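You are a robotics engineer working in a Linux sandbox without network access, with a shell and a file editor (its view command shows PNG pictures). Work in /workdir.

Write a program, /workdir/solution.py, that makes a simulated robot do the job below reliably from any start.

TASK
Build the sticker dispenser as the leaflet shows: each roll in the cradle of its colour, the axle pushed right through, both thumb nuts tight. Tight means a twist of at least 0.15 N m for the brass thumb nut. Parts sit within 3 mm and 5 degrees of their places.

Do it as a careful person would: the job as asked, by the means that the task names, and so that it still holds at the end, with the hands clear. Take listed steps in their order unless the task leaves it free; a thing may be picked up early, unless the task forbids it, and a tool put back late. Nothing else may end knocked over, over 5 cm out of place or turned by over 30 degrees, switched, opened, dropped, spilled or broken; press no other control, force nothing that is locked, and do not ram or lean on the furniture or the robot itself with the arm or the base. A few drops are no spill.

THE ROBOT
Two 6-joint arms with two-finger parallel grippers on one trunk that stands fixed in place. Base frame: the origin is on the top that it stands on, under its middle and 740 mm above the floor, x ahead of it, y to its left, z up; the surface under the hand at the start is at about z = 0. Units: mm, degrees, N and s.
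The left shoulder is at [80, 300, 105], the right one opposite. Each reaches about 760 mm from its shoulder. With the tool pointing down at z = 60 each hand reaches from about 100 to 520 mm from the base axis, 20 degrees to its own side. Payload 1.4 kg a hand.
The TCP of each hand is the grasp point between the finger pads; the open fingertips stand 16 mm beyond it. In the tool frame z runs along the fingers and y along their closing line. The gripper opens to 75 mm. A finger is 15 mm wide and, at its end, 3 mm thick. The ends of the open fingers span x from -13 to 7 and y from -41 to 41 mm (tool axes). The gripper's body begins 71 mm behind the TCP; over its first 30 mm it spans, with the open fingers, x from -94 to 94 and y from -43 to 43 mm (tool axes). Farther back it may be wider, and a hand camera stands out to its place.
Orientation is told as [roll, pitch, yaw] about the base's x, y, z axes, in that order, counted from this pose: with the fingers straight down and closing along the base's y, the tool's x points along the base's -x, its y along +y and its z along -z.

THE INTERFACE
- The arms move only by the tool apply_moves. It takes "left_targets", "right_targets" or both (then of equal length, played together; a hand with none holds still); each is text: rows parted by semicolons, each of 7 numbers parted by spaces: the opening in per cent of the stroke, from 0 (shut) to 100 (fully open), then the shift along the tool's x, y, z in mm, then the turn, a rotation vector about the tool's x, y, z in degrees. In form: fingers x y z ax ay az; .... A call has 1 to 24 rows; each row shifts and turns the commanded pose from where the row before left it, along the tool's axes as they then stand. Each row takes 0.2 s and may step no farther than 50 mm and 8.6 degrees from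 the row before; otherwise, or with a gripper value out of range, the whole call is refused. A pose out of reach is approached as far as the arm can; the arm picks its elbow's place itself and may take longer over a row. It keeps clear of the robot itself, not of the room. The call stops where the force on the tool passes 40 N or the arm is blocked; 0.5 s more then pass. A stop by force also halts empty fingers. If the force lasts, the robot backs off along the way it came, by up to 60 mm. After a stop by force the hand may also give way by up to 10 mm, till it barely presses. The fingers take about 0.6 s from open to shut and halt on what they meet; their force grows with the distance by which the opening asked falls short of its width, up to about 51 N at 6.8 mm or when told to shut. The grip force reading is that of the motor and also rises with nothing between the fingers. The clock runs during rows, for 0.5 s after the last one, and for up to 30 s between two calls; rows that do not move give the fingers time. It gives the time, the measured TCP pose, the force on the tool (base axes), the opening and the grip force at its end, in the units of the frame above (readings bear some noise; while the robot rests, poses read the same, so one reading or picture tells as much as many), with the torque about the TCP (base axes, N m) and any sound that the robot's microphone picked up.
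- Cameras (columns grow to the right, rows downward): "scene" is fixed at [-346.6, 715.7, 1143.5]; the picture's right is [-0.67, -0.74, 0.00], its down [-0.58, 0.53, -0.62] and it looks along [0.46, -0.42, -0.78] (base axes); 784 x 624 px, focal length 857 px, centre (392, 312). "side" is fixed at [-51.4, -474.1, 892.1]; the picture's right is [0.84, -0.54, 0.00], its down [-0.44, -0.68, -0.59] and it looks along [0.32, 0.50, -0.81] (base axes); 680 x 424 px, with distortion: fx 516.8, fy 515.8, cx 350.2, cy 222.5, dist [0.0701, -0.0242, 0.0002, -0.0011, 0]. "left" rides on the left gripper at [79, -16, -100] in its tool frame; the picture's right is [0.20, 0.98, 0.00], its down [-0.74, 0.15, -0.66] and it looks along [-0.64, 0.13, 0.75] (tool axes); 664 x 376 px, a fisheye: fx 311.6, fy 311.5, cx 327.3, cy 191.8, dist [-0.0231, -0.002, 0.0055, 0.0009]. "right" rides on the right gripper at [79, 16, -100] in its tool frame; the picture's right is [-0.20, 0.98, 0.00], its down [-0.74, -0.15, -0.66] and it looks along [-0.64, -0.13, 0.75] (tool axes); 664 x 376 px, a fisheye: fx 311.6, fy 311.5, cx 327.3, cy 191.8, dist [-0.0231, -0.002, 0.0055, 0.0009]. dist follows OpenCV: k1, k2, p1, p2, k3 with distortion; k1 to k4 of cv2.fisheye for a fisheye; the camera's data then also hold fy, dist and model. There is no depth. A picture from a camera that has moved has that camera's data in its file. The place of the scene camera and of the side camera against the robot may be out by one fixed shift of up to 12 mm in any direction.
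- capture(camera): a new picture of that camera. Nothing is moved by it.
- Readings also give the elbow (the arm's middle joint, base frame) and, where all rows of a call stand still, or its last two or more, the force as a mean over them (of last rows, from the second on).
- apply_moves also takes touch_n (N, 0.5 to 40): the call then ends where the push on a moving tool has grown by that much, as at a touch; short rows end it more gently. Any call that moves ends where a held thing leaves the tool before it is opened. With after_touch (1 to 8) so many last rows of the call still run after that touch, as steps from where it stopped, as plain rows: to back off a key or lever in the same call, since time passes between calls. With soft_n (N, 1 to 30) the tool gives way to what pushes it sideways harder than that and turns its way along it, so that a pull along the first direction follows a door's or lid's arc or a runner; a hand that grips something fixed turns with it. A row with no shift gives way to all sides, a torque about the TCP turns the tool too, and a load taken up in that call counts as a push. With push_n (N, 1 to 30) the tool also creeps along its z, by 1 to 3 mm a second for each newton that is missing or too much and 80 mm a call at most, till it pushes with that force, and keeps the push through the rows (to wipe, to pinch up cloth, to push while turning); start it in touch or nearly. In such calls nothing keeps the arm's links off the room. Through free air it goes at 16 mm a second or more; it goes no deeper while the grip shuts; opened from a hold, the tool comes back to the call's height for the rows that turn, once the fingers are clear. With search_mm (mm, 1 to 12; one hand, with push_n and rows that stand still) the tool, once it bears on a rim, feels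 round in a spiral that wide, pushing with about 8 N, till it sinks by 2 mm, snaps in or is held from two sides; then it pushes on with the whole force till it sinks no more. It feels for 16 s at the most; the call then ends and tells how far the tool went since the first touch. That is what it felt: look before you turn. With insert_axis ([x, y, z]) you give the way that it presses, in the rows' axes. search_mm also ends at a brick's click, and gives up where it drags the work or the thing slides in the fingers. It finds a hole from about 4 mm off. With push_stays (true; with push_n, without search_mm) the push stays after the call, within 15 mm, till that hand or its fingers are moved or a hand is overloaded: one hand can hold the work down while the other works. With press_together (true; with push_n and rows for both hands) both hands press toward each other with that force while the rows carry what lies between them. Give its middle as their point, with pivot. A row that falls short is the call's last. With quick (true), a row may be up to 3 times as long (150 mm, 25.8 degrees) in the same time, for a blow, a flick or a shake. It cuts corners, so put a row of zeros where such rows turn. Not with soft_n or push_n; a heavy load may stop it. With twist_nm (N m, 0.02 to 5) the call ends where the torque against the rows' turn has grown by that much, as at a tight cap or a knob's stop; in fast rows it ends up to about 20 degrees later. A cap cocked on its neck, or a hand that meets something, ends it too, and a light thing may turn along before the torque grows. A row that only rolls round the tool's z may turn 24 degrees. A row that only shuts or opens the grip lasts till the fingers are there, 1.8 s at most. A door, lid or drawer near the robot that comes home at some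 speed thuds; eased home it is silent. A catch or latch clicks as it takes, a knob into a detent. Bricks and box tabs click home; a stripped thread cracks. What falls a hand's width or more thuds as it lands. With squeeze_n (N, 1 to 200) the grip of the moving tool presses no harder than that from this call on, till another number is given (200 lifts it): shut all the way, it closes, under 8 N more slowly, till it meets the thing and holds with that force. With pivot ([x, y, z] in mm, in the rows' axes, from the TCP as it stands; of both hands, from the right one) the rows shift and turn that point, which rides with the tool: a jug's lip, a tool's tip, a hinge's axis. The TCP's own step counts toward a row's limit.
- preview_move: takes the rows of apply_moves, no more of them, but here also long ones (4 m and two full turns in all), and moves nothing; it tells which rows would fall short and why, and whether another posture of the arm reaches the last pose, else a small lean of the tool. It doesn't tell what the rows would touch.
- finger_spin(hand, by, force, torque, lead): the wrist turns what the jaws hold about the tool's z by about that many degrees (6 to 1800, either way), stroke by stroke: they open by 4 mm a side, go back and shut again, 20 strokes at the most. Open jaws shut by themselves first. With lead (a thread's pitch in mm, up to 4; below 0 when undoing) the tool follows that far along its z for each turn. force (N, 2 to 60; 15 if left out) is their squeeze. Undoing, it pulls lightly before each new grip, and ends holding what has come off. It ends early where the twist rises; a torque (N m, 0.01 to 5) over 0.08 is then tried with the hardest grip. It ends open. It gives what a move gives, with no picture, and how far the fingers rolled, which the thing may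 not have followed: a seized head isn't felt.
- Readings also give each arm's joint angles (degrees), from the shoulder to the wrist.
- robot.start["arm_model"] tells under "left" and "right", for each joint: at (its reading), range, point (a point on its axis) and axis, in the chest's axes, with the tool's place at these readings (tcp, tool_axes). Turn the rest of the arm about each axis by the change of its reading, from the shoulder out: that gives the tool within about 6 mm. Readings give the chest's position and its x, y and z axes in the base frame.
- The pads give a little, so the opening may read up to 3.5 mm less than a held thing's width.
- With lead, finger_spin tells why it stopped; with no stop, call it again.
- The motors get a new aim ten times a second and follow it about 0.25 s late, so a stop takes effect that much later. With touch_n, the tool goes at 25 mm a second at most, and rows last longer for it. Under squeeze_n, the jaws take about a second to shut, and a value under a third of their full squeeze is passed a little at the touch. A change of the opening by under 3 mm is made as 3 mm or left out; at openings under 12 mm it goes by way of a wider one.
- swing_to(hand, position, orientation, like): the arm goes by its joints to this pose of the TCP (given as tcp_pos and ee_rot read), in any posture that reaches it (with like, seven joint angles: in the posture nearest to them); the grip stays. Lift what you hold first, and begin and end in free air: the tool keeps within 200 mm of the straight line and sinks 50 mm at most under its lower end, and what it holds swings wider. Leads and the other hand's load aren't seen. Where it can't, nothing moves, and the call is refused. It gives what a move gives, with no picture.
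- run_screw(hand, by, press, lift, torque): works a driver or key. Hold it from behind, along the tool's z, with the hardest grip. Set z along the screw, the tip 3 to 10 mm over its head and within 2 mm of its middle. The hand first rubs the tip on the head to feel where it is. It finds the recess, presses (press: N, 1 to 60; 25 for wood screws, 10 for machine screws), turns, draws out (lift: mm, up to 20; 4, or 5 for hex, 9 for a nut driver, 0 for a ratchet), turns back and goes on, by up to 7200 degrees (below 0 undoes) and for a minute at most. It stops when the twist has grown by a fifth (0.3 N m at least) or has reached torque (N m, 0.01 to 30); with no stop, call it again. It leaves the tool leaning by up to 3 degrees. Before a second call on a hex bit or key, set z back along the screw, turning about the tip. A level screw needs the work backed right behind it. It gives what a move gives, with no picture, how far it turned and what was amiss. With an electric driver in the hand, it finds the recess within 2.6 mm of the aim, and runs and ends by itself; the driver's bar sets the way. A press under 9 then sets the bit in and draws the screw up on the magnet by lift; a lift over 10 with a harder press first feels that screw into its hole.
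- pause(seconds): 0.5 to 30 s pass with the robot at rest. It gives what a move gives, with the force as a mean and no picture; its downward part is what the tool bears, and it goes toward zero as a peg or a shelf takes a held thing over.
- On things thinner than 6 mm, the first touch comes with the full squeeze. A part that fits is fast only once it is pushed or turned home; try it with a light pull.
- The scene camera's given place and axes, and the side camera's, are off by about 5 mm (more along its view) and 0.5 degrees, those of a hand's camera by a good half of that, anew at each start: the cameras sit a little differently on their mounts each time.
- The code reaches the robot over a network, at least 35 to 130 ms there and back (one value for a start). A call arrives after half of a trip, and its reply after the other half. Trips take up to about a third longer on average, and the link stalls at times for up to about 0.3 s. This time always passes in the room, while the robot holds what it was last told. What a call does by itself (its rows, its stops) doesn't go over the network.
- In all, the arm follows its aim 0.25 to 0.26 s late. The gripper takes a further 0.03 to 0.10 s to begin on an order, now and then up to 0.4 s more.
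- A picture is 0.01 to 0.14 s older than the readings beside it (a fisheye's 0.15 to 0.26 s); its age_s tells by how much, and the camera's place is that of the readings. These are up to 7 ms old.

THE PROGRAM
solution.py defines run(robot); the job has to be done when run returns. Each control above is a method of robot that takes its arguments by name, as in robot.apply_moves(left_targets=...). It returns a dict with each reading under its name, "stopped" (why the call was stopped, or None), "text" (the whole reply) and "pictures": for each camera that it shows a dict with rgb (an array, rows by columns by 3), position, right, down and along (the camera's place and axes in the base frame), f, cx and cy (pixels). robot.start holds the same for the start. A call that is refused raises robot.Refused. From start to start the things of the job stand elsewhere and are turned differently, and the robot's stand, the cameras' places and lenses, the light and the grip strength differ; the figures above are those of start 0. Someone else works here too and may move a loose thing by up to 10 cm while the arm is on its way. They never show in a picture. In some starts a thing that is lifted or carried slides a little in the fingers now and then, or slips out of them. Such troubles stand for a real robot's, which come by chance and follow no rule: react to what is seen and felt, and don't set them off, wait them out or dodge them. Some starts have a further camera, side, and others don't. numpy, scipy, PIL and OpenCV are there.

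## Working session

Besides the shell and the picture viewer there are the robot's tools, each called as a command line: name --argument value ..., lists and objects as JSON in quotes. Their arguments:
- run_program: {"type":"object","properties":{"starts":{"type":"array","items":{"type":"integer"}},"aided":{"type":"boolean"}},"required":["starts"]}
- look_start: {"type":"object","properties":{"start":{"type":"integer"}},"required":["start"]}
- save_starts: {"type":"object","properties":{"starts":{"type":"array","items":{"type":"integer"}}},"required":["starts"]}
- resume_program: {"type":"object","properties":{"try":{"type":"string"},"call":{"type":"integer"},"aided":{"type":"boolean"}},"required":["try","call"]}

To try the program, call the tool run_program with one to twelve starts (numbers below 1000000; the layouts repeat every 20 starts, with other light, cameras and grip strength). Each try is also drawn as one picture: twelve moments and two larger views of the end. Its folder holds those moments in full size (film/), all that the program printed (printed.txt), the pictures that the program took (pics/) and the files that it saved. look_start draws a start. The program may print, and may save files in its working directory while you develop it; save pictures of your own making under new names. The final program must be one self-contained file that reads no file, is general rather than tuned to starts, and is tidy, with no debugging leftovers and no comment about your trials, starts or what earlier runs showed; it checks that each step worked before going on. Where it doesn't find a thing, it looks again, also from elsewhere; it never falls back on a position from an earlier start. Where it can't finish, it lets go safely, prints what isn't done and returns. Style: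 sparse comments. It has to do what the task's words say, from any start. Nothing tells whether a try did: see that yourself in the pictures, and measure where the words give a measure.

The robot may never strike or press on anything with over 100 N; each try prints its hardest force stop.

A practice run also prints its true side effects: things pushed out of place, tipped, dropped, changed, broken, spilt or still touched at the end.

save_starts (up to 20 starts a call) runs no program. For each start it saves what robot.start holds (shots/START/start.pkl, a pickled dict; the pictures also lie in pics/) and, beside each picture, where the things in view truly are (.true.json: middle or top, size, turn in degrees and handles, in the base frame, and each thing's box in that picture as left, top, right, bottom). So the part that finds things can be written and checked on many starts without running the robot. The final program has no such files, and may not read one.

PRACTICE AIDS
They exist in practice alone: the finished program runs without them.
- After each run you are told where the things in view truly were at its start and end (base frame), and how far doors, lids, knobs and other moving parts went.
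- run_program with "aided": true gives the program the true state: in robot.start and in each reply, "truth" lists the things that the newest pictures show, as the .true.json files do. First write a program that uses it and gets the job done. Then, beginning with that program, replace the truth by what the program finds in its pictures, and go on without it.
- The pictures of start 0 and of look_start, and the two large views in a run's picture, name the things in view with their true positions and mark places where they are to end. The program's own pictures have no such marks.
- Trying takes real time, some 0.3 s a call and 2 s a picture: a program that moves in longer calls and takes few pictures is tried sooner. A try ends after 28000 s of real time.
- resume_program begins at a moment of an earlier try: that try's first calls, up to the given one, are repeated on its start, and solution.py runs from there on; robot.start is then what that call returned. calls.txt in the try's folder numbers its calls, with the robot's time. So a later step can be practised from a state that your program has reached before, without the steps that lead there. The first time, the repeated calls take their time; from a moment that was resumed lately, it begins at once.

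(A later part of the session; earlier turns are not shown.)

```bash
cd /workdir && cat src/f_arm.py src/g_parts.py src/h_find.py
```

```text
# ---------------------------------------------------------------- one arm

class Trouble(Exception):
    """A step did not work; the caller may look again and retry."""


class Dropped(Trouble):
    pass


class Arm:
    STROKE = 75.5
    SHAKE = np.array([1, 1, -1, 1, -1, 1])

    def __init__(self, robot, side, belief):
        self.robot, self.side, self.belief = robot, side, belief
        s = 1 if side == 'left' else -1
        axes = np.array([(0.2029 * s, 0.9792, 0), (-0.7385, 0.153 * s, -0.6566), (-0.643, 0.1333 * s, 0.7542)]).T
        self.mount = pose((78.6, -16.3 * s, -100), Rotation.from_matrix(axes).as_matrix())
        self.fingers = [(build_finger(way, way != s), way) for way in (1, -1)]
        self.finger_skins = [(finger.skin(3.5, 10, 16), way) for finger, way in self.fingers]
        self.palm_skin = np.vstack([PALM.skin(16), CAMERA_BODY.skin(14)])
        self.lag = np.array([0.22, 0.6, 0.55, 0.38, 0.3, 0.38])
        self.droop = np.zeros(6)
        self.heading = np.zeros(6)
        self.q = None
        self.note(robot.start)
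        self.lens = {**robot.start['pictures'][side], 'rgb': np.zeros_like(robot.start['pictures'][side]['rgb'])}
        self.command, self.adrift, self.opening = self.reading, True, self.width
        self.part = self.hold = None
        self.reserved = []
        self.balance = np.ones(3)

    def note(self, reply):
        self.reply = reply
        self.reading = pose(reply[self.side + '_tcp_pos'], attitude(*reply[self.side + '_ee_rot']))
        self.width = reply[self.side + '_width']
        q = joints(self.side, self.reading)
        if self.q is not None:
            self.belief.drift(self.side, abs(q - self.q))
        self.q = q

    @property
    def T(self):
        return self.belief.frames(self.side, self.q)[-1]

    def aim(self, T):
        return self.belief.readings(self.side, T)[0]

    def solids(self, T, width):
        return [(finger, T @ pose((0, way * width / 2, 0))) for finger, way in self.fingers] + [(PALM, T)]

    def skin(self, width, load=False):
        """Points on the hand and on what it holds, and the extra berth that each needs."""
        hand = np.vstack([skin + (0, way * width / 2, 0) for skin, way in self.finger_skins] + [self.palm_skin])
        held = act(self.hold, self.part.skin) if load and self.part else np.zeros((0, 3))
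        return np.vstack([hand, held]), np.r_[np.clip(-(hand[:, 2] + 25) / 12, 0, 5), np.zeros(len(held))]

    def _send(self, poses, **options):
        for first in range(0, len(poses), 24):
            rows = []
            for T in poses[first:first + 24]:
                step = gap(np.eye(4), inv(self.command) @ T).round(4)
                self.command = self.command @ nudge(step)
                rows.append(' '.join(f'{v:.4f}' for v in (min(100, 100 * self.opening / self.STROKE), *step)))
            try:
                self.note(self.robot.apply_moves(**{self.side + '_targets': ';'.join(rows)}, **options))
                halt = self.reply['stopped'] or ('out of reach' if 'out of reach' in self.reply['text'] else None)
            except self.robot.Refused as refusal:
                halt = str(refusal)
            if halt:
                self.command, self.adrift, self.heading = self.reading, True, np.zeros(6)
            if self.part and not self.holding():
                raise Dropped(f'the {self.part.name} slipped out')
            if halt:
                raise Trouble(f'the {self.side} arm halted: {halt}')

    def holding(self):
        return self.width > self.part.grip_width - max(1.2, min(6, self.part.grip_width / 3))

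    def _drive(self, qs, **options):
        poses, last = [], self.command
        for q in qs:
            T = chain(self.side, q - self.droop)[-1]
            step = gap(last, T)
            n = int(max(norm(step[:3]) / 49, norm(step[3:]) / 8.5)) + 1
            poses += [moved(last, step * (k + 1) / n) for k in range(n)]
            last = T
        self._send(poses, **options)

    def follow(self, qs, rest=0):
        """Goes through the joint readings, leading each joint by what its friction holds back."""
        led, last = [], self.q
        for q in qs:
            self.heading = np.clip(self.heading + (q - last) / 0.35, -1, 1)
            led.append(q + self.lag * self.heading)
            last = q
        far = abs(qs[-1] - qs[max(0, len(qs) - 4)]) > 2
        self._drive(led + led[-1:] * rest)
        short = np.clip((qs[-1] - self.q) * self.heading, -0.5, 0.5)
        self.lag = np.clip(self.lag + 0.15 * short * far, 0.1, 1.1)

    def line(self, T, pace=6.0, rest=0):
        """A straight move at so many millimetres a row."""
        start = self.T
        step = gap(start, T)
        shares = eased(max(norm(step[:3]) / pace, norm(step[3:]) / 4))
        self.follow([self.aim(moved(start, step * share)) for share in shares], rest)

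    def shake(self, T, size=1.0, rows=12):
        """Swings the command about T less and less, which leaves each joint in the middle of its friction."""
        q = self.aim(T)
        sizes = np.r_[np.linspace(2.3 * size, 0.4, rows - 1) * (-1.0) ** np.arange(rows - 1), 0]
        self._drive([q + s * self.SHAKE * (self.lag + 0.05) for s in sizes])
        self.belief.drift(self.side, np.array([0.5, 0, 0, 0, 0, 0]))
        self.heading = np.zeros(6)
        return q - self.q

    def miss(self, T, within, points):
        """How far the tool's points are from where they are at T, in units of the tolerance."""
        return max((abs(act(T, points) - act(self.T, points)) / within).max(), norm(gap(self.T, T)[3:]) / 1.2)

    def settle(self, T, within, points=(0, 0, 0), tries=3):
        """Brings the tool to T in free air."""
        if self.miss(T, np.maximum(within, 3), points) > 1:
            self.line(T)
        for _ in range(tries):
            if self.miss(T, within, points) > 1:
                self.droop = np.clip(self.droop - 0.5 * self.shake(T), -1.5, 1.5)

    def sync(self):
        """After a halt the commanded pose is unknown; a swing to where the tool stands sets it."""
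        if self.adrift:
            rot = Rotation.from_matrix(self.reading[:3, :3] @ DOWN).as_euler('xyz', degrees=True)
            command = self.reading
            try:
                self.note(self.robot.swing_to(hand=self.side, position=command[:3, 3].tolist(), orientation=rot.tolist(),
                                              like=self.reply[self.side + '_joint angles']))
            except self.robot.Refused:
                return
            self.command, self.adrift = command, False

    def spin(self, degrees, **options):
        self.note(self.robot.finger_spin(hand=self.side, by=degrees, **options))
        self.command, self.adrift, self.opening, self.heading = self.reading, True, self.width, np.zeros(6)

    def set_opening(self, width, **options):
        self.opening = min(width, self.STROKE)
        self._send([self.command] * 2, **options)


def eased(rows):
    """Shares of the way after each row, for a move that speeds up and slows down."""
    n = int(np.ceil(rows + 1.2))
    speeds = np.minimum(np.minimum(np.arange(n) + 0.8, n - np.arange(n) - 0.4), 2)
    return np.cumsum(speeds) / speeds.sum()


# ---------------------------------------------------------------- the parts and the ways to hold them

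class Grip:
    """A tool pose in a part's frame, with the point `at` between the pads, `depth` short of the fingertips."""

    def __init__(self, R, at, depth, width, wide, loose, cost=0.0):
        self.T = pose(np.asarray(at) - R @ (0, 0, 15.3 - depth), R)
        self.depth, self.width, self.wide, self.loose, self.cost = depth, width, wide, loose, cost


def spins(axis, step, flip=None):
    turns = turn(np.outer(np.arange(0, 360, step), axis))
    return poses_of((0, 0, 0), turns if flip is None else np.vstack([turns, turns @ turn(180 * flip)]))


def across(lean, yaw=90):
    """Fingers closing along x, leaning along y."""
    return turn(X * lean) @ attitude(0, 0, yaw)


def lying(tilt, height, step, last=180):
    """Ways to rest on a level top: tilted about x, turned about the vertical, the middle so high above it."""
    return [(turn(Z * yaw) @ turn(X * tilt), height) for yaw in range(0, last, step)]


class Part:
    """T is the pose where the part rests, or None while it is unknown or in a hand."""
    axis, colour, squeeze, askew, mark = None, None, 200, (), np.zeros(3)

    def __init__(self, name, near, goal=None, colour=None):
        self.name, self.near, self.goal, self.colour = name, np.asarray(near, float), goal, colour or self.colour
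        self.shape = copy.copy(self.shape)
        self.T = self.grip_width = None

    def nearest_twin(self, T, like):
        """Of the poses that look the same as T, the one that is turned most like another."""
        twins = T @ self.twins
        T = twins[np.einsum('kij,ij->k', twins[:, :3, :3], like[:3, :3]).argmax()]
        if self.axis is not None:
            T = T @ pose(R=turn(self.axis * (turn_of(T[:3, :3].T @ like[:3, :3]) @ self.axis)))
        return T

    def off(self, T, goal):
        step = gap(goal, self.nearest_twin(T, goal))
        return norm(step[:3]), norm(step[3:])

    def home(self, mm=2.4, degrees=4.0):
        return self.T is not None and self.goal is not None and all(np.less(self.off(self.T, self.goal), (mm, degrees)))


class Plate(Part):
    shape, skin, twins, size = PLATE, PLATE.skin(6), spins(Z, 180), 3
    rests = lying(90, 1.5, 10, 360) + lying(0, 24, 10)
    grips = [Grip(attitude(0, lean, 0), (0, 0, 13), depth, 3, 22, 16, (11 - depth) / 3)
             for lean in range(-50, 51, 10) for depth in (11, 5)]


class Roll(Part):
    shape, skin, twins, size, axis, squeeze = ROLL, ROLL.skin(7), spins(Y, 15, Z), 22, Y, 25
    rests = lying(0, 27.5, 15) + lying(90, 11, 180)
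    askew = lying(20, 29, 20, 360) + lying(45, 27, 30, 360) + lying(70, 20, 60, 360)
    grips = [Grip(across(lean), (0, 0, 0), depth, 55, 73, 64, (15 - depth) / 5) for lean in range(-50, 51, 10) for depth in (15, 11, 7)]
    grips += [Grip(DOWN, (0, 0, 20), 12, 22, 38, 29, 4.0)]


class Axle(Part):
    shape, skin, twins, size, axis, colour = AXLE, AXLE.skin(7), spins(Y, 10), 8, Y, 'red'
    rests, mark = lying(-1.5, 7, 4, 360), -112 * Y
    grips = [Grip(across(lean, yaw), (0, y, 0), depth, 7.7, 26, 22, abs(y + 20) / 40 + (13 - depth) / 5)
             for lean in range(-40, 41, 10) for yaw in (90, -90) for y in (0, -20, -38) for depth in (13, 6)]
    grips += [Grip(across(lean, yaw), (0, -113, 0), 9, 19.6, 36, 32, 6.0) for lean in range(-40, 41, 10) for yaw in (90, -90)]


class Bar(Part):
    shape, skin, twins, size = BAR, BAR.skin(7), spins(Z, 180, Y), 5
    rests = lying(0, 2.3, 4)
    grips = [Grip(across(lean), (0, y, 0), depth, 20, 38, 28, abs(y) / 40 + (12 - depth) / 5)
             for lean in range(-40, 41, 10) for y in (0, -30, 30) for depth in (12, 2)]


class Nut(Part):
    shape, skin, twins, size, axis, colour, squeeze = NUT, NUT.skin(4), spins(Z, 15, X), 12, Z, 'brass', 25
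    rests = lying(0, 6, 180) + lying(90, 11, 20)
    askew = lying(20, 9, 45, 360) + lying(45, 12, 30, 360) + lying(70, 12, 30, 360)
    grips = [Grip(attitude(0, lean, 0), (0, 0, 0), 4.5 - abs(lean) / 15, 22, 40, 34) for lean in range(-50, 51, 10)]


# ---------------------------------------------------------------- finding a part in pictures

AREA_X, AREA_Y, SURE, LIKELY = (-330, 290), (-475, 520), 0.48, 0.33


def floors(place, within):
    """The levels that a thing near this place may rest on."""
    inside = min(place[0] - BOARD_X[0], BOARD_X[1] - place[0], BOARD_Y[1] - abs(place[1]))
    return [BOARD_TOP] * int(inside > -within) + [0.0] * int(inside < within)


def colour_leads(part, views, level, count):
    """Places at this level where the views agree on the part's colour, the best first."""
    xs, ys = np.arange(*AREA_X, 3.0), np.arange(*AREA_Y, 3.0)
    grid = np.stack(np.meshgrid(xs, ys, [level], indexing='ij'), -1)[:, :, 0]
    total, seen = 0, 0
    for view in views:
        if level not in view.open:
            coarse = view.shows(grid[::3, ::3].reshape(-1, 3)).reshape(grid[::3, ::3].shape[:2])
            pixels = view.pixels(grid)
            view.open[level] = pixels, np.kron(coarse, np.ones((3, 3)))[:len(xs), :len(ys)] * view.inside(pixels)
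        pixels, shown = view.open[level]
        total += np.sqrt(cv2.GaussianBlur(view.colours(pixels, view.tint(part.colour)) * shown, (0, 0), part.size / 6))
        seen += np.sqrt(cv2.GaussianBlur(shown, (0, 0), part.size / 6))
    glow, leads = total / (seen + 0.5), []
    while len(leads) < count and glow.max() > 0.25:
        leads.append(grid[np.unravel_index(glow.argmax(), glow.shape)])
        glow[norm(grid - leads[-1]) < 1.6 * part.size + 10] = 0
    return leads


def rating(part, views, fit):
    """How well a fit bears out that the part is there, from 0 to 1."""
    edges = fit.share * fit.count / (fit.count + 8)
    if part.colour is None:
        return edges
    return edges * min(1, coloured(views, part.shape, fit.T[None], part.colour)[0] / 0.55)


def match(part, views, place, span, rests, heights=(0,)):
    """The best rated pose of the part near a place, and its rating."""
    step = 3.0 if span < 20 else 4.0
    offsets = np.arange(-span, span + 1, step)
    shifts = np.vstack([(0, 0, 0), box(offsets, offsets, heights)])
    views = [view for view in views if view.inside(view.pixels(place), -20)]
    guesses = []
    for level, (R, height) in itertools.product(floors(place, span + 10), rests):
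        poses = poses_of((*(place - R @ part.mark)[:2], level + height) + shifts, R)
        merit = search(views, part.shape, poses, 2, 70)
        if part.colour:
            merit *= 0.2 + coloured(views, part.shape, poses, part.colour)
        guesses.append((merit.max(), poses[merit.argmax()]))
    best = (0.0, None)
    for _, T in sorted(guesses, key=lambda guess: -guess[0])[:4] if views else ():
        fit = align(views, part.shape, T, (4, 4, 2, 5, 5, 8), pose(T[:3, 3]), (5, 4, 3, 2, 2))
        best = max(best, (rating(part, views, fit), fit.T), key=lambda found: found[0])
    return best


def detect(part, views, obstacles, about):
    """Looks for the part by its colour, or tile by tile about a place; gives the rating and the pose."""
    if part.colour:
        leads = [(lead, part.size / 2 + 6) for lead in colour_leads(part, views, 6 + 1.2 * part.size, 7)]
    else:
        leads = [(about + shift, 28) for shift in sorted(box((-60, 0, 60), (-60, 0, 60), [0]), key=norm)]
    best = (0.0, None)
    for askew in (False, True):
        for place, span in leads:
            if best[0] < 1.3 * SURE and (part.askew or not askew):
                rests, heights = (part.askew, (0, 6, 12)) if askew else (part.rests, (0,))
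                merit, T = match(part, views, place, span, rests, heights)
                if T is not None and merit > best[0] + 0.05 * askew and obstacles.clearance(act(T, part.skin)) > -2.5:
                    best = merit, T
    return best
```

```bash
cd /workdir && cat src/i_scene.py src/j_plan.py
```

```text
# ---------------------------------------------------------------- the scene: what stands where, and getting about in it

PARKED = {'left': np.array([20.0, -20, 95, 80, 0, 0]), 'right': np.array([-20.0, -20, 95, 80, 0, 0])}
STAND = Shape().solid(box((24, 96), (200, 400), (-3, 3))).solid(box((24, 96), (-400, -200), (-3, 3)))
STAND = STAND.solid(lathe((0, 0, 0), Z, [(0, 60), (45, 60)], 16)).solid(lathe((0, 0, 0), Z, [(45, 38), (90, 38)], 12)).done()
BOARD_COLOUR = np.array([1.08, 1.02, 0.90])
LEANS = np.array([attitude(r, p, 0) @ turn(Z * y) for r in range(-45, 46, 15) for p in range(-45, 46, 15) for y in range(0, 360, 30)])
AIMS = [(unit(np.array([-0.42, side, 0.9])), far, cost + 1.5 * abs(side))
        for side in (0, 0.6, -0.6) for far, cost in ((1, 0), (1.25, 0.6), (1.55, 1.5))]
FAR, CRUISE = 30.0, 78.0


def back(T, by):
    return T @ pose((0, 0, -by))


def up(T, by):
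    return shifted(T, Z * by)


def off_segment(points, a, b):
    along = np.clip((points - a) @ (b - a) / ((b - a) @ (b - a)), 0, 1)
    return norm(points - a - along[:, None] * (b - a))


def limbs(frames):
    shoulder, elbow, wrist, hand = frames[1:5, :3, 3]
    return [(frames[0, :3, 3] * (1, 1, 0), frames[0, :3, 3], 38), (shoulder, elbow, 36), (elbow, wrist, 38), (wrist, hand, 36)]


class Obstacles:
    def __init__(self, solids, rods=()):
        self.planes, corners, self.rods = [], [], rods
        for shape, T in solids:
            for (planes, _, _), faces in zip(shape.solids, shape.faces):
                self.planes.append(planes @ inv(T))
                corners.append(act(T, faces.reshape(-1, 3)))
        self.low, self.high = np.array([c.min(0) for c in corners]) - FAR, np.array([c.max(0) for c in corners]) + FAR

    def clearance(self, points, berth=0.0):
        room = np.full(len(points), FAR + 40)
        for k in np.flatnonzero(((self.low < points.max(0)) & (self.high > points.min(0))).all(1)):
            near = np.flatnonzero(((points > self.low[k]) & (points < self.high[k])).all(1))
            room[near] = np.minimum(room[near], (points[near] @ self.planes[k][:, :3].T + self.planes[k][:, 3]).max(1))
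        for a, b, radius in self.rods:
            room = np.minimum(room, off_segment(points, a, b) - radius)
        return min(FAR, (room - berth).min())


class Scene:
    def __init__(self, robot):
        self.robot, self.belief = robot, Belief()
        self.arms = [Arm(robot, side, self.belief) for side in ('left', 'right')]
        self.parts = []

    def other(self, arm):
        return self.arms[arm is self.arms[0]]

    def obstacles(self, arm=None, without=None):
        """All that stands about, with the arm's partner if an arm is named."""
        base = self.belief.base()
        solids = [(KIT, np.eye(4)), (ROOM, np.eye(4)), (STAND, base)]
        solids += [(p.shape, p.T) for p in self.parts if p.T is not None and p is not without]
        rods = [(act(base, (0, 0, 85)), act(base, (-100, 0, 900)), 30)]
        partner = self.other(arm)
        for q in [partner.q, *partner.reserved] if arm else ():
            frames = self.belief.frames(partner.side, q)
            solids += partner.solids(frames[-1], partner.width) + [(CAMERA_BODY, frames[-1])]
            solids += [(partner.part.shape, frames[-1] @ partner.hold)] if partner.part else []
            rods += limbs(frames)
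        return Obstacles(solids, rods)

    def clearance(self, arm, q, obstacles, width, load=False):
        frames = self.belief.frames(arm.side, q)
        points, berth = arm.skin(width, load)
        points = act(frames[-1], points)
        own = min(off_segment(points, a, b).min() - radius for a, b, radius in limbs(frames)[:2])
        links = np.vstack([np.linspace(a, b, 6) for a, b, _ in limbs(frames)[2:]])
        return min(own, obstacles.clearance(points, berth), *(off_segment(links, a, b).min() - r - 38 for a, b, r in obstacles.rods))

    # ------------------------------------------------------------ travel

    def _raised(self, arm, q, level, pull):
        T = chain(arm.side, q)[-1]
        inward = unit((FOOT[arm.side] - T[:3, 3]) * (1, 1, 0))
        T = shifted(T, Z * max(0, level - T[2, 3]) + inward * pull)
        return np.clip(joints(arm.side, T), LOWEST + 2, HIGHEST - 2)

    @staticmethod
    def _rows(arm, a, b):
        tools = [chain(arm.side, q)[-1] for q in np.linspace(a, b, 5)]
        steps = np.array([gap(A, B) for A, B in zip(tools, tools[1:])])
        return 4 * max(norm(steps[:, :3]).max() / 38, norm(steps[:, 3:]).max() / 7.6)

    def _slack(self, arm, probes, obstacles, want):
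        """By how much a way keeps clearer than it must; near its ends it may come as close as they do."""
        width = arm.width if arm.part else max(arm.width, arm.opening)
        rooms = np.array([self.clearance(arm, q, obstacles, width, True) for q in probes])
        tools = np.array([self.belief.frames(arm.side, q)[-1] for q in probes])
        lows = placed(tools, arm.skin(width, True)[0][::3])[..., 2].min(1)
        needs, floor = want, CRUISE
        for end in (0, -1):
            way = tools[:, :3, 3] - tools[end, :3, 3]
            needs = np.minimum(needs, rooms[end] + 0.15 * norm(way) - 2)
            floor = np.minimum(floor, lows[end] + 0.7 * norm(way[:, :2]) - 25)
        return min((rooms - needs).min(), (lows - floor).min() / 10)

    def travel(self, arm, q, want=14.0):
        """Goes to the joint readings by the lowest way that keeps clear of everything."""
        arm.sync()
        obstacles, ways = self.obstacles(arm), []
        for level, pull in [(0, 0), (110, 0), (135, 0), (160, 0), (200, 0), (160, 50), (240, 0), (220, 70), (160, -50), (220, -80), (280, 100)]:
            stops = [arm.q, self._raised(arm, arm.q, level, pull), self._raised(arm, q, level, pull), q]
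            legs = [(a, b, self._rows(arm, a, b)) for a, b in zip(stops, stops[1:]) if abs(a - b).max() > 0.05]
            if not legs:
                return
            probes = np.vstack([np.linspace(a, b, int(rows * 2.5) + 2) for a, b, rows in legs])
            ways.append((self._slack(arm, probes, obstacles, want), legs))
            if ways[-1][0] > 0:
                break
        slack, legs = max(ways, key=lambda way: way[0])
        if slack < 4 - want:
            raise Trouble(f'no free way for the {arm.side} arm')
        arm.follow([a + (b - a) * share for a, b, rows in legs for share in eased(rows)], rest=2)

    def park(self, arm):
        if abs(arm.q - PARKED[arm.side]).max() > 5:
            self.travel(arm, PARKED[arm.side])

    # ------------------------------------------------------------ looking

    def blockers(self, arm=None, T=None, width=None):
        """What hides things, with the arm's hand at T."""
        found = [(KIT, np.eye(4), -0.3), (ROOM, np.eye(4), 0.0)]
        found += [(p.shape, p.T, 0.7) for p in self.parts if p.T is not None]
        for hand in self.arms:
            own = hand is arm
            at = T if own else hand.T
            found += [(shape, S, 1.2 if own else 3.0) for shape, S in hand.solids(at, width if own and width else hand.width)]
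            found += [] if own else [(CAMERA_BODY, at, 5.0)]
            found += [(hand.part.shape, at @ hand.hold, 1.0)] if hand.part else []
        return found

    def place_view(self, view, arm, T):
        view.T, view.tool, view.blockers = T @ arm.mount, T, self.blockers(arm, T)

    def snap(self, arm):
        view = View(self.robot.capture(camera=arm.side)['pictures'][arm.side])
        self.place_view(view, arm, arm.T)
        view.balance = arm.balance
        return view

    def look(self, arm):
        view = self.snap(arm)
        self.localise(view, arm)
        return view

    def localise(self, view, arm, guess=None):
        """Corrects the hand's pose by the kit's fixed edges in its picture."""
        doubt = self.belief.doubt(arm.side, arm.q)[1]
        shift, tilt = np.sqrt([np.linalg.eigvalsh(part)[-1] for part in (doubt[:3, :3], doubt[3:, 3:])])
        guess, fits = np.eye(4) if guess is None else guess, []
        for span in (min(8, 2.5 * (tilt + shift / 4)), 4.0):
            start = guess
            if span > 1.6:
                poses = around(guess, view.T, (0, 0, min(2 * shift, 8), span, span, 2 * tilt), (1, 1, 8, 0.5, 0.5, 1.5))
                start = poses[search([view], KIT, poses, 2, 200).argmax()]
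            fit = align([view], KIT, np.eye(4), doubt * (1 + 3 * len(fits)), view.tool, (5, 4, 3, 2, 2), start)
            fits.append(fit)
            if fit.share > 0.5:
                break
        fit = max(fits, key=lambda f: f.share)
        view.located = fit.share > 0.45 and fit.count > 30
        if view.located:
            self.belief.learn(arm.side, arm.q, inv(fit.T) @ view.tool, fit.spread)
            self.place_view(view, arm, inv(fit.T) @ view.tool)
            arm.balance = self.white_balance(view)
        return fit

    @staticmethod
    def white_balance(view):
        points = box(np.arange(-130, 171, 15), np.arange(-430, 431, 15), [BOARD_TOP + 0.5])
        colours = view.colours(view.pixels(points[view.shows(points)]))
        if len(colours) > 30:
            board = np.median(colours / (colours.mean(1, keepdims=True) + 1e-3), axis=0)
            view.balance, view.tints = np.clip(BOARD_COLOUR / board, 0.75, 1.3), {}
        return view.balance

    def calibrate_camera(self, arm, views):
        """Finds how the camera sits on the hand from the outlines of the fingers."""
        fingers = Shape()
        for finger, way in arm.fingers:
            for faces, look in zip(finger.faces, (DARK, DARK, None)):
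                fingers.solid(np.unique(faces.reshape(-1, 3), axis=0) + (0, way * arm.width / 2, 0), look, 1.2)
        views = [copy.copy(view) for view in views]
        for view in views:
            view.T, view.blockers = arm.mount, [(PALM, pose((4, 0, 5)), 0.0)]
        fit = align(views, fingers.done(), np.eye(4), (2, 2, 4, 0.2, 0.2, 0.2), arm.mount, (10, 8, 6, 4, 3, 2, 2))
        if fit.share > 0.4:
            arm.mount = inv(fit.T) @ arm.mount
        return fit

    def viewpoint(self, arm, points, distance, seen=(), skip=None, along=None):
        """Joint readings from which the arm's camera shows the points, and its line of sight.

        The line is unlike those already seen along, and as near as may be to the axis `along`.
        """
        points = np.asarray(points, float).reshape(-1, 3)
        turns = np.vstack([LEANS] * len(AIMS))
        sights = np.vstack([LEANS @ aim for aim, _, _ in AIMS])
        ranges, costs = (np.repeat([aim[k] for aim in AIMS], len(LEANS)) for k in (1, 2))
        stand = poses_of(points.mean(0) - sights * distance * ranges[:, None] - turns @ arm.mount[:3, 3], turns)
        qs, spares = self.belief.readings(arm.side, stand)
        costs = costs + 2 * (1 + sights[:, 2]) + 2 * (1 + turns[:, 2, 2]) + abs(qs - arm.q).max(1) / 100
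        for direction in seen:
            costs += 3 * np.clip(1 - norm(sights - direction) / 0.6, 0, 1)
        if along is not None:
            costs += 7 * np.maximum(0.7 - abs(sights @ along), 0)
        costs[spares < 3] = np.inf
        obstacles, probe, best = self.obstacles(arm), View(arm.lens), (np.inf, None, None)
        for k in np.argsort(costs)[:900]:
            if costs[k] >= best[0]:
                break
            if stand[k, 2, 3] > CRUISE + 20 and self.clearance(arm, qs[k], obstacles, arm.opening, True) > 20:
                probe.T, probe.blockers = stand[k] @ arm.mount, self.blockers(arm, stand[k], arm.opening)
                best = min(best, (costs[k] + 8 * (1 - probe.shows(points, skip).mean()), qs[k], sights[k]), key=lambda b: b[0])
        if best[1] is None:
            raise Trouble(f'no place to look from for the {arm.side} arm')
        return best[1:]

    def inspect(self, arm, points, distance, seen=None, **wishes):
        arm.opening = arm.STROKE
        q, sight = self.viewpoint(arm, points, distance, seen or (), **wishes)
        if seen is not None:
            seen.append(sight)
        self.travel(arm, q)
        return self.look(arm)

    # ------------------------------------------------------------ finding the kit

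    @staticmethod
    def spot_cradles(view):
        """The kit's pose as the view shows it, by the row of coloured cradles, or None."""
        xs, ys, step, best = np.arange(-240, 241, 2.0), np.arange(-420, 421, 2.0), 2, (0, None)
        for yaw in range(-24, 25, 4):
            R = turn(Z * yaw)
            pixels = view.pixels(np.stack(np.meshgrid(xs, ys, [34.0], indexing='ij'), -1)[:, :, 0] @ R.T)
            total = 0
            for colour, y in CRADLES.items():
                tint = view.colours(pixels, view.tint(colour)) * view.inside(pixels)
                tint = cv2.blur(cv2.dilate(tint, np.ones((3, 3))), (11, 9))
                total += np.minimum(*(np.roll(tint, (-x // step, -round(y / step)), (0, 1)) for x in (18, -18)))
            i, j = np.unravel_index(total.argmax(), total.shape)
            best = max(best, (total[i, j], pose(R @ (xs[i], ys[j], 0), R)), key=lambda b: b[0])
        return best[1] if best[0] > 2.6 else None

    def orient(self, arm, first):
        """Calibrates the arm's camera and finds the kit with it."""
        arm.opening, seen = arm.STROKE, []
        views = [View(self.robot.start['pictures'][arm.side])] if arm.width > 74 else []
        for y in (0, 0, 110, -110, 0):
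            spots = box((-30, 30), (y - 100, y, y + 100), [WEDGE_TOP + 5])
            q, sight = self.viewpoint(arm, spots, 300 if first else 250, seen)
            seen.append(sight)
            self.travel(arm, q)
            view = self.snap(arm)
            views.append(view)
            self.calibrate_camera(arm, views)
            self.place_view(view, arm, arm.T)
            kit = self.spot_cradles(view)
            if kit is not None and first:
                self.belief.kit = self.belief.kit @ kit
                self.place_view(view, arm, arm.T)
                kit = np.eye(4)
            if kit is not None:
                self.localise(view, arm, kit)
                if view.located:
                    return view
        raise Trouble(f'the {arm.side} camera does not find the base')


# ---------------------------------------------------------------- choosing hand and grip

class Reach:
    """How well an arm can take or leave a part at one place, for each of the part's grips."""

    def __init__(self, scene, arm, part, T, taking, obstacles, passing=lambda tools: [up(tools, 25)], upright=False):
        self.scene, self.arm, self.grips, self.taking, self.obstacles = scene, arm, part.grips, taking, obstacles
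        self.places = T @ part.twins
        tools = self.places[:, None] @ np.array([grip.T for grip in self.grips])
        self.qs, spares = scene.belief.readings(arm.side, np.array([tools, back(tools, 42), *passing(tools)]))
        spares = spares.min(0)
        lean = np.degrees(np.arccos(np.clip(-tools[..., 2, 2], -1, 1)))
        self.costs = (lean / 30) ** 2 + (np.maximum(0, 11 - spares) / 7) ** 2 + 0.2 * (self.qs[0, ..., 5] / 118) ** 2
        self.costs[(spares < 1.5) | (lean > (3 if upright else 80))] = np.inf
        self.known = {}

    def best(self, g):
        """The cost of grip g, with the part's pose that goes with it."""
        if g not in self.known:
            grip, best = self.grips[g], (np.inf, None)
            for k in np.argsort(self.costs[:, g])[:16]:
                if self.costs[k, g] >= best[0]:
                    break
                room = FAR
                for q in [self.qs[0, k, g], self.qs[:2, k, g].mean(0), *self.qs[1:, k, g]]:
                    if room > 0:
                        room = min(room, self.scene.clearance(self.arm, q, self.obstacles, grip.wide if self.taking else grip.loose))
                if room > 0:
                    best = min(best, (self.costs[k, g] + (max(0, 5 - room) / 3) ** 2, self.places[k]), key=lambda b: b[0])
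            self.known[g] = best
        return self.known[g]


class Move:
    def __init__(self, cost=np.inf, arm=None, grip=None, start=None, end=None):
        self.cost, self.arm, self.grip, self.start, self.end, self.final = cost, arm, grip, start, end, True


def least_costs(take, leave):
    return take.costs.min(0) + leave.costs.min(0) + [grip.cost for grip in take.grips]


def link(take, leave, below=np.inf):
    """The cheapest move by one grip from one place to the other."""
    best, least = Move(), least_costs(take, leave)
    for g in np.argsort(least):
        if least[g] >= min(best.cost, below):
            break
        if take.best(g)[0] < np.inf:
            cost = take.best(g)[0] + leave.best(g)[0] + take.grips[g].cost
            if cost < best.cost:
                best = Move(cost, take.arm, take.grips[g], take.best(g)[1], leave.best(g)[1])
    return best


def plan(scene, part, goal, stations, detour=3.0, **ending):
    """The first move toward the goal, directly or by way of a station where the part is gripped anew."""
    obstacles = scene.obstacles(without=part)
    takes = [Reach(scene, arm, part, part.T, True, obstacles) for arm in scene.arms]
    ends = [Reach(scene, arm, part, goal, False, obstacles, **ending) for arm in scene.arms]
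    move = min((link(take, end) for take, end in zip(takes, ends)), key=lambda m: m.cost)
    cost, relays = move.cost, []
    for station in stations if cost > detour + 0.5 else ():
        leaves = [Reach(scene, arm, part, station, False, obstacles) for arm in scene.arms]
        for (take, leave), (again, end) in itertools.product(zip(takes, leaves), zip(leaves, ends)):
            again = copy.copy(again)
            again.taking, again.known = True, {}
            relays.append((least_costs(take, leave).min() + least_costs(again, end).min() + detour, take, leave, again, end))
    for least, take, leave, again, end in sorted(relays, key=lambda r: r[0])[:40]:
        if least < cost - 0.2:
            first = link(take, leave, cost - detour)
            both = first.cost + detour + (link(again, end, cost - detour - first.cost).cost if first.arm else 0)
            if both < cost:
                move, cost, first.final = first, both, False
    if move.arm is None:
        raise Trouble(f'no hand can bring the {part.name} to its place')
    return move
```

```bash
cd /workdir && cat src/k_hands.py src/l_job.py src/z_dev.py
```

```text
# ---------------------------------------------------------------- finding, taking and setting down

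class Lost(Trouble):
    pass


class Workshop(Scene):
    def nearer(self, place):
        """The arms, the one whose foot is nearer to the place first."""
        return sorted(self.arms, key=lambda arm: norm(act(self.belief.base(), FOOT[arm.side]) - place))

    def glance(self, points, distance, seen=None, **wishes):
        """A view of the points by whichever arm can give one, or None."""
        for arm in self.nearer(np.mean(points, axis=0)):
            try:
                self.park(self.other(arm))
                return self.inspect(arm, points, distance, seen, **wishes)
            except Trouble:
                continue
        return None

    def record(self, part, T, views=()):
        part.T, part.near = T, T[:3, 3]
        for view in views:
            view.blockers = [b for b in view.blockers if b[0] is not part.shape] + [(part.shape, T, 0.7)]
            view.open = {}

    def refit(self, part, views, T=None):
        """Corrects the pose of a resting part; False if the views do not show it there."""
        T = part.T if T is None else T
        frame = pose(T[:3, 3])
        sigma = (3, 3, 1, 1.5, 1.5, 4) if len(views) == 1 else (3, 3, 3, 4, 4, 4)
        poses = around(T, frame, (6, 6, 0, 0, 0, 9), (1.5, 1.5, 1, 1, 1, 3))
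        merit = search(views, part.shape, poses, 1.2, 100) - 0.004 * norm(poses[:, :3, 3] - T[:3, 3])
        fits = [align(views, part.shape, T, sigma, frame, (4, 3, 2, 2), start) for start in (T, poses[merit.argmax()])]
        merit, fit = max(((rating(part, views, fit), fit) for fit in fits), key=lambda found: found[0])
        if merit > LIKELY:
            self.record(part, part.nearest_twin(fit.T, T), views)
        return merit > LIKELY

    def study(self, part, T):
        """Looks closely from two sides at what seems to be the part."""
        seen = []
        views = [view for view in (self.glance(act(T, part.skin[::5]), 200, seen) for _ in range(2)) if view]
        mark = act(T, part.mark)
        found = [match(part, views, mark, 9, [(T[:3, :3], T[2, 3] - floors(mark, 0.01)[0])], (-6, 0, 6)), match(part, views, mark, 12, part.rests)]
        if max(merit for merit, _ in found) < 1.3 * SURE:
            found.append(match(part, views, mark, 12, part.askew, (0, 6, 12, 20)))
        merit, T = max(found, key=lambda f: f[0])
        if merit > SURE:
            self.record(part, T)
        return merit > SURE

    def find(self, part, views=()):
        """Searches ever farther from where the part was last known."""
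        part.T, views, refuted = None, list(views), []
        spots = sorted(box(np.linspace(-230, 190, 4), np.linspace(-400, 440, 6), [20]), key=lambda spot: norm(spot - part.near))
        near = part.near * (1, 1, 0) + 20 * Z
        for wanted, spot in [(1, near), (2, near)] + [(n, spot) for n in (1, 2) for spot in spots]:
            patch = spot + box((-75, 0, 75), (-75, 0, 75), [0])
            close = [view for view in views if norm(view.T[:3, 3] - spot) < 430]
            if sum(view.shows(patch).mean() > 0.75 for view in close) < wanted:
                view = self.glance(patch, 260, [unit(spot - view.T[:3, 3]) for view in close])
                if view is None:
                    continue
                views.append(view)
                close.append(view)
            elif part.colour:
                continue
            merit, T = detect(part, close[-3:], self.obstacles(), spot)
            if merit > LIKELY and all(norm(T[:3, 3] - place) > 10 for place in refuted):
                if self.study(part, T):
                    return
                refuted.append(T[:3, 3])
        raise Lost(f'the {part.name} is nowhere to be seen')

    def fit_held(self, arm, views):
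        """Finds how the part sits in the fingers, where it may have slid, and gives its pose."""
        part, tool = arm.part, views[0].tool
        T, frame = tool @ arm.hold, tool @ pose((0, 0, 5))
        poses = around(T, frame, (5, 0, 12, 0, 12, 0), (1, 1, 1, 1, 3, 1))
        slides, tilts = poses[:, :3, 3] - T[:3, 3], norm(turn_of(poses[:, :3, :3] @ T[:3, :3].T))
        odds = norm(slides * (0.004, 0.004, 0.002)) + 0.008 * np.maximum(slides[:, 2], 0) + 0.002 * tilts
        best = poses[(search(views, part.shape, poses, 1.0, 120) - odds).argmax()]
        fit = align(views, part.shape, best, (1, 0.4, 1.5, 0.5, 1.5, 0.5), frame, (3, 2, 2))
        if fit.share > 0.35:
            arm.hold = inv(tool) @ part.nearest_twin(fit.T, T)
        return tool @ arm.hold

    def see_held(self, arm, watched=False):
        return self.fit_held(arm, [self.look(hand) for hand in ([arm, self.other(arm)] if watched else [arm])])

    def watch(self, arm, points, along, poses):
        """Brings the other hand's camera to see points of the held part, clear of the poses that this will pass."""
        arm.reserved = [arm.aim(T @ inv(arm.hold)) for T in poses]
        try:
            self.inspect(self.other(arm), points, 210, skip=arm.part.shape, along=along)
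            return True
        except Trouble:
            return False
        finally:
            arm.reserved = []

    def pick(self, part, move, lift=25):
        arm, grip = move.arm, move.grip
        self.park(self.other(arm))
        part.T, arm.opening = move.start, grip.wide
        self.travel(arm, arm.aim(back(part.T @ grip.T, 42)))
        if not self.refit(part, [self.look(arm)]):
            part.T = None
            raise Trouble(f'the {part.name} is not where it was')
        if not np.less(part.off(part.T, move.start), (4, 6)).all():
            raise Trouble(f'the {part.name} has moved')
        tool = part.T @ grip.T
        if arm.miss(back(tool, 42), 2, (0, 0, 0)) > 1:
            arm.line(back(tool, 30))
            arm.settle(back(tool, 30), (2, 2, 4), tries=1)
        arm.line(tool, rest=1)
        arm.line(tool) if arm.miss(tool, 2.5, (0, 0, 0)) > 1 else None
        slip = gap(np.eye(4), inv(arm.T) @ tool) * (1, 0, 1, 0, 1, 0)
        arm.set_opening(0, squeeze_n=part.squeeze)
        if not grip.width - min(4.5, grip.width / 2) < arm.width < grip.width + 2.5:
            part.T = None
            raise Trouble(f'the fingers did not close on the {part.name}')
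        part.grip_width = arm.width
        arm.part, arm.hold, part.T = part, nudge(slip) @ inv(grip.T), None
        if lift:
            arm.line(up(arm.T, lift))

    def release(self, arm, width):
        part, arm.part = arm.part, None
        self.record(part, arm.T @ arm.hold)
        arm.set_opening(width)
        arm.line(back(arm.T, 40), 8, rest=1)
        if not self.refit(part, [self.look(arm)]):
            part.T = None

    def bring(self, arm, T, within, points, watched=False):
        """Moves the held part in free air until the pictures show its points where they are at T."""
        arm.line(T @ inv(arm.hold))
        for _ in range(4):
            arm.settle(T @ inv(arm.hold), np.multiply(within, 0.85), act(arm.hold, points))
            if (abs(act(self.see_held(arm, watched), points) - act(T, points)) < within).all():
                return

    def seat(self, arm, goal, heights, within, points=(0, 0, 0), watched=False, along=None):
        """Lowers the held part into its seat from the first height, and again from the second if it does not sit."""
        self.travel(arm, arm.aim(up(goal, heights[0] + 12) @ inv(arm.hold)))
        now, watching = self.see_held(arm), False
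        for attempt in range(5):
            if not watching and (watched or attempt == 2):
                watching = self.watch(arm, act(now, arm.part.skin[::4]), along, [goal, up(goal, 70)])
                self.see_held(arm, watching)
            self.bring(arm, up(goal, heights[attempt > 0]), within, points, watching)
            for wiggle in (False, True):
                pressed = up(goal, -3.5) @ inv(arm.hold)
                arm.shake(pressed, 1.3) if wiggle else arm.line(pressed, 4, rest=1)
                now = self.see_held(arm, watching)
                off = act(now, points) - act(goal, points)
                if (abs(off[..., :2]) < 1.8).all() and (off[..., 2] < 2.5).all():
                    return
        raise Trouble(f'the {arm.part.name} does not sit down')


# ---------------------------------------------------------------- the job

class Job(Workshop):
    def __init__(self, robot):
        super().__init__(robot)
        self.plates = [Plate(f'plate {k + 1}', RACK[k], pose((0, y, SLOT_FLOOR + 24))) for k, y in enumerate(SLOTS)]
        self.rolls = [Roll(f'{colour} roll', (40, -300, 40), pose((0, y, AXLE_LEVEL)), colour) for colour, y in reversed(CRADLES.items())]
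        self.axle = Axle('axle', AXLE_REST, pose((0, 0.7, AXLE_LEVEL)))
        self.bar = Bar('peel bar', BAR_REST, pose((STUDS[0, 0], 0, SHOULDER_TOP + 2.3)))
        self.nuts = [Nut(f'thumb nut {k + 1}', (-110, -300, 18), pose((*stud, SHOULDER_TOP + 10.6))) for k, stud in enumerate(STUDS[::-1])]
        self.parts = [*self.plates, *self.rolls, self.axle, self.bar, *self.nuts]

    def survey(self):
        left, right = self.arms
        stored = [*self.plates, self.axle, self.bar]
        for part in stored:
            part.T = pose(part.near)
        self.park(right)
        self.orient(left, True)
        self.inspect(left, box((-80, 100), (176, 410), [62]), 260)
        self.park(left)
        views = [self.orient(right, False)]
        for x, y in ((70, -220), (70, -370), (-90, -300)):
            view = self.glance(box((x - 80, x, x + 80), (y - 80, y, y + 80), [40]), 260)
            views += [view] if view else []
        for part in self.rolls + self.nuts:
            merit, T = detect(part, views, self.obstacles(), part.near)
            if merit > 1.15 * SURE:
                self.record(part, T, views)
        for part in self.rolls + self.nuts:
            if part.T is None:
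                self.find(part, views)
                self.record(part, part.T, views)

    def stations(self, part):
        """Free places where the part can be set down to be gripped anew."""
        if isinstance(part, Plate):
            places = [plate.goal for plate in self.plates] + [pose(place) for place in RACK]
        elif isinstance(part, Roll):
            places = [roll.goal for roll in self.rolls] + [pose((x, y, BOARD_TOP + 27.5)) for x, y in CHOCKS]
        elif isinstance(part, Nut):
            places = [pose((x, y, BOARD_TOP + 6)) for x, ys in ((-112, (-160, -80, 0, 80)), (40, (-180, -340)), (-55, (-255, -345))) for y in ys]
        else:
            places = [pose(AXLE_REST if part is self.axle else BAR_REST)]
        others = [other for other in self.parts if other is not part and other.T is not None]
        taken = Obstacles([(other.shape, other.T) for other in others])
        return [T for T in places if taken.clearance(act(T, part.skin)) > 2.5]

    def set_down(self, move, goal):
        arm = move.arm
        if isinstance(arm.part, Plate):
            self.seat(arm, goal, (15, 15), (1.6, 0.8, 2.5), (0, 0, -24), along=Y)
        elif isinstance(arm.part, Roll):
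            self.seat(arm, goal, (46, 8), (2.0, 1.3, 3.0), along=X)
        else:
            self.seat(arm, goal, (12, 8), (2.0, 2.0, 3.0), along=X)
        self.release(arm, move.grip.loose)

    def thread_axle(self, move):
        arm, tip = move.arm, (0, 123, 0)
        entry = shifted(move.end, Y * (SLOTS[0] - 6.5 - act(move.end, tip)[1]))
        self.travel(arm, arm.aim(up(entry, 15) @ inv(arm.hold)))
        now = self.see_held(arm)
        watching = self.watch(arm, act(now, np.outer(range(-100, 121, 20), Y)) - 12 * Z, X, [entry, move.end, up(move.end, 50)])
        self.see_held(arm, watching)
        for _ in range(5):
            self.bring(arm, entry, (1.0, 2.5, 1.0), [tip, (0, 0, 0)], watching)
            for share in (0.17, 0.6, 1.0):
                there = moved(entry, share * gap(entry, move.end)) @ inv(arm.hold)
                arm.line(there, 4, rest=1)
                if there[1, 3] - arm.T[1, 3] > 4:
                    break
            else:
                return self.release(arm, move.grip.loose)
        raise Trouble('the axle does not go through the plates')

    def push_axle(self, move):
        """Pushes the threaded axle home by its knob."""
        arm, part = move.arm, move.arm.part
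        there = move.end @ inv(arm.hold)
        arm.line(shifted(there, -12 * Y), 4)
        arm.line(shifted(there, 1.5 * Y), 3, rest=1)
        self.release(arm, move.grip.loose)

    def lay_bar(self, move):
        self.seat(move.arm, move.end, (18, 18), (0.7, 0.7, 2.5), [(0, -114, 0), (0, 114, 0)], True, X)
        self.release(move.arm, move.grip.loose)

    def screw_nut(self, move):
        arm, nut = move.arm, move.arm.part
        start = up(move.end, STUD_TOP - SHOULDER_TOP - 4.6)
        self.travel(arm, arm.aim(up(start, 16) @ inv(arm.hold)))
        self.see_held(arm)
        self.bring(arm, up(start, 4), (0.6, 0.6, 2), (0, 0, -6))
        arm.line(up(start, -4) @ inv(arm.hold), 2, rest=1)
        self.see_held(arm)
        self.record(nut, arm.T @ arm.hold)
        arm.part = None
        for _ in range(4):
            arm.spin(1080, force=15, torque=0.25, lead=1)
            self.refit(nut, [self.look(arm)])
        arm.line(back(arm.T, 40))
        self.refit(nut, [self.look(arm)])
        nut.tight = True

    def advance(self, part):
        """Takes the part one move nearer to its place."""
        goal, put, ending = part.goal, lambda move: self.set_down(move, move.end), {}
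        if isinstance(part, Roll):
            ending = {'passing': lambda tools: [up(tools, 30), up(tools, 58)]}
        elif isinstance(part, Nut):
            put, ending = self.screw_nut, {'upright': True, 'passing': lambda tools: [tools @ pose(R=turn(Z * a)) for a in (-45, 45)]}
        elif part is self.bar:
            put = self.lay_bar
        elif part is self.axle and norm(part.T[[0, 2], 3] - (0, AXLE_LEVEL)) < 8:
            move = plan(self, part, goal, [], passing=lambda tools: [shifted(tools, -50 * Y)])
            move.end = part.nearest_twin(move.end, move.start)
            self.pick(part, move, 0)
            return self.push_axle(move)
        elif part is self.axle:
            goal, put = shifted(goal, -108 * Y), self.thread_axle
            ending = {'passing': lambda tools: [shifted(tools, (0, -122, z)) for z in (0, 20)] + [shifted(tools, -60 * Y)]}
        move = plan(self, part, goal, self.stations(part), **ending)
        self.pick(part, move)
        put(move) if move.final else self.set_down(move, move.end)

    def install(self, part):
        for _ in range(7):
            try:
                if part.T is None:
                    self.find(part)
                if part.home() or getattr(part, 'tight', False):
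                    return
                self.advance(part)
            except Lost:
                raise
            except Trouble as trouble:
                print(f'{trouble}; trying again')
                self.recover()
        raise Trouble(f'the {part.name} is not in its place')

    def recover(self):
        for arm in self.arms:
            if arm.part and arm.holding():
                raise Lost('still holding')
            if arm.part:
                arm.part.near, arm.part = (arm.T @ arm.hold)[:3, 3], None
            if arm.T[2, 3] < 110:
                arm.set_opening(arm.width + 14 if arm.opening == 0 else arm.opening)
                arm.line(back(arm.T, 45))

    def work(self):
        self.survey()
        for part in self.parts:
            self.install(part)
        for arm in self.arms:
            self.park(arm)


def run(robot):
    Job(robot).work()


# ---- dev instrumentation (not in the final file)
import pickle, time, traceback, sys
np.set_printoptions(precision=2, suppress=True, linewidth=200)
LOG, CALLS = [], []
STATE = dict(n=0, job=None)
def _t():
    j = STATE['job']
    return max(a.reply['time_s'] for a in j.arms) if j else 0
def _items(job, view):
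    return [(p.name, type(p).__name__, T) for p in job.parts for shape, T, m in view.blockers if shape is p.shape]
def wrap(cls, name, after):
    f = getattr(cls, name)
    def g(self, *a, **k):
        r = f(self, *a, **k)
        after(self, r, *a, **k)
        return r
    setattr(cls, name, g)
def _snap(job, v, arm):
    STATE['job'] = job; STATE['n'] += 1; v.n = STATE['n']; v.T0 = v.tool; job.last = v
    v.rec = dict(n=v.n, side=arm.side, rgb=v.raw, lens=v.lens, T=v.T, tool=v.tool, width=arm.width, q=arm.q, items=_items(job, v), fits=[], t=_t(), mount=arm.mount,
                 partner=(job.other(arm).T, job.other(arm).width), balance=v.balance)
    LOG.append(v.rec)
_vi = View.__init__
def _vinit(self, picture):
    _vi(self, picture); self.raw = picture['rgb']
View.__init__ = _vinit
wrap(Scene, 'snap', _snap)
def _loc(job, f, v, arm, guess=None):
    v.rec.update(T=v.T, tool=v.tool, items=_items(job, v), mount=arm.mount, balance=v.balance)
    print(f'[{_t():.0f}] pic {v.n} {arm.side} kit {f.share:.2f}/{f.count:.0f}', gap(v.T0, v.tool), '' if v.located else 'NOT LOCATED')
wrap(Scene, 'localise', _loc)
wrap(Scene, 'calibrate_camera', lambda j, f, arm, v: print('  mount', arm.side, f'{f.share:.2f}', arm.mount[:3, 3]))
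_align = align
def align(views, shape, *a, **k):
    STATE['fit'] = _align(views, shape, *a, **k); return STATE['fit']
def _held(job, T, arm, views):
    p = arm.part; f = STATE['fit']
    for v in views: v.rec['fits'].append((p.name, type(p).__name__, T))
    print(f'  held {p.name} {f.share:.2f}/{f.count:.0f} v{len(views)} at', gap(p.nearest_twin(p.goal, T), T).round(1), 'hold', arm.hold[:3, 3].round(1))
wrap(Job, 'fit_held', _held)
def _refit(job, ok, p, views, *a, **k):
    f = STATE['fit']
    for v in views: v.rec['fits'].append((p.name, type(p).__name__, p.T if ok else f.T))
    print(f'  refit {p.name} {"ok" if ok else "FAILED"} {rating(p, views, f):.2f} n{f.count:.0f}', *((p.T[:3, 3].round(1), 'off %.1f mm %.1f deg' % p.off(p.T, p.goal)) if ok else ()))
wrap(Job, 'refit', _refit)
_detect = detect
def detect(p, views, *a):
    t = time.process_time(); m, T = _detect(p, views, *a)
    print(f'  detect {p.name} {m:.2f}', [v.n for v in views], *((T[:3, 3].round(1), 'y', T[:3, 1], 'z', T[:3, 2]) if T is not None else ()), f'{time.process_time() - t:.0f}s')
    return m, T
wrap(Job, 'study', lambda j, ok, p, T: print('  study', p.name, ok, p.T[:3, 3] if ok else ''))
wrap(Job, 'watch', lambda j, ok, *a: print('  watch', ok))
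wrap(Arm, 'spin', lambda s, r, *a, **k: print('    spin', a, k, s.reply['stopped'], '|', [l for l in s.reply['text'].split('\n') if not l.startswith(('left_', 'right_', 'chest'))], s.T[:3, 3], s.width, s.reply[s.side + '_wrist_torque']))
_note = Arm.note
def _n(self, reply):
    _note(self, reply)
    heard = [l for l in reply.get('text', '').split('\n') if l and not l.startswith(('left_', 'right_', 'chest', 'time_s', 'left joints allow', 'right joints allow', 'stops so far'))]
    if reply.get('stopped') or heard: print('    REPLY', reply.get('stopped'), heard)
    if hasattr(self, 'command'): CALLS.append(dict(side=self.side, t=reply['time_s'], cmd=joints(self.side, self.command), q=self.q, gap=gap(self.command, self.reading), droop=self.droop.copy(), lag=self.lag.copy(), heading=self.heading.copy(), part=self.part and self.part.name, F=reply[self.side + '_contact_force'], ja=reply[self.side + '_joint angles'], by=sys._getframe(3).f_code.co_name))
Arm.note = _n
_shake = Arm.shake
def _sh(self, T, *a, **k):
    b = gap(T, self.T); r = _shake(self, T, *a, **k); print('    shake', b.round(1), '->', gap(T, self.T).round(1)); return r
Arm.shake = _sh
wrap(Arm, 'line', lambda s, r, T, *a, **k: print('    line err', gap(T, s.T).round(1), 'F', s.reply[s.side + '_contact_force']))
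wrap(Arm, 'set_opening', lambda s, r, w, **k: print('    opening', w, '->', s.width, s.reply[s.side + '_grasp_force']))
wrap(Scene, 'travel', lambda j, r, arm, q, *a, **k: print(f'  [{arm.reply["time_s"]:.0f}] travel', arm.side, q.round(0), 'err', gap(j.belief.frames(arm.side, q)[-1], arm.T).round(1)))
_plan = plan
def plan(scene, part, *a, **k):
    t = time.process_time(); m = _plan(scene, part, *a, **k)
    print('PLAN', part.name, m.arm.side, f'cost {m.cost:.1f}', 'final' if m.final else f'via {m.end[:3, 3]}', 'w', m.grip.width, 'z', (m.start @ m.grip.T)[:3, 2], (m.end @ m.grip.T)[:3, 2], f'{time.process_time() - t:.1f}s')
    return m
_run = run
SKIP = ()
_install = Job.install
def _inst(self, part):
    if not any(k in part.name for k in SKIP): _install(self, part)
Job.install = _inst
def run(robot):
    t = time.time()
    try:
        _run(robot)
    except Exception:
        traceback.print_exc(file=sys.stdout)
    finally:
        j = STATE['job']
        if j: print('kit', inv(j.belief.base())[:3, 3], 'lags', [a.lag for a in j.arms])
        print(f'real {time.time() - t:.0f}s cpu {time.process_time():.0f}s pics {STATE["n"]}')
        for r in LOG: r['rgb'] = cv2.imencode('.png', r['rgb'])[1]
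        pickle.dump(LOG, open('log.pkl', 'wb')); pickle.dump(CALLS, open('calls.pkl', 'wb'))
        print(' ' * 3000)
```

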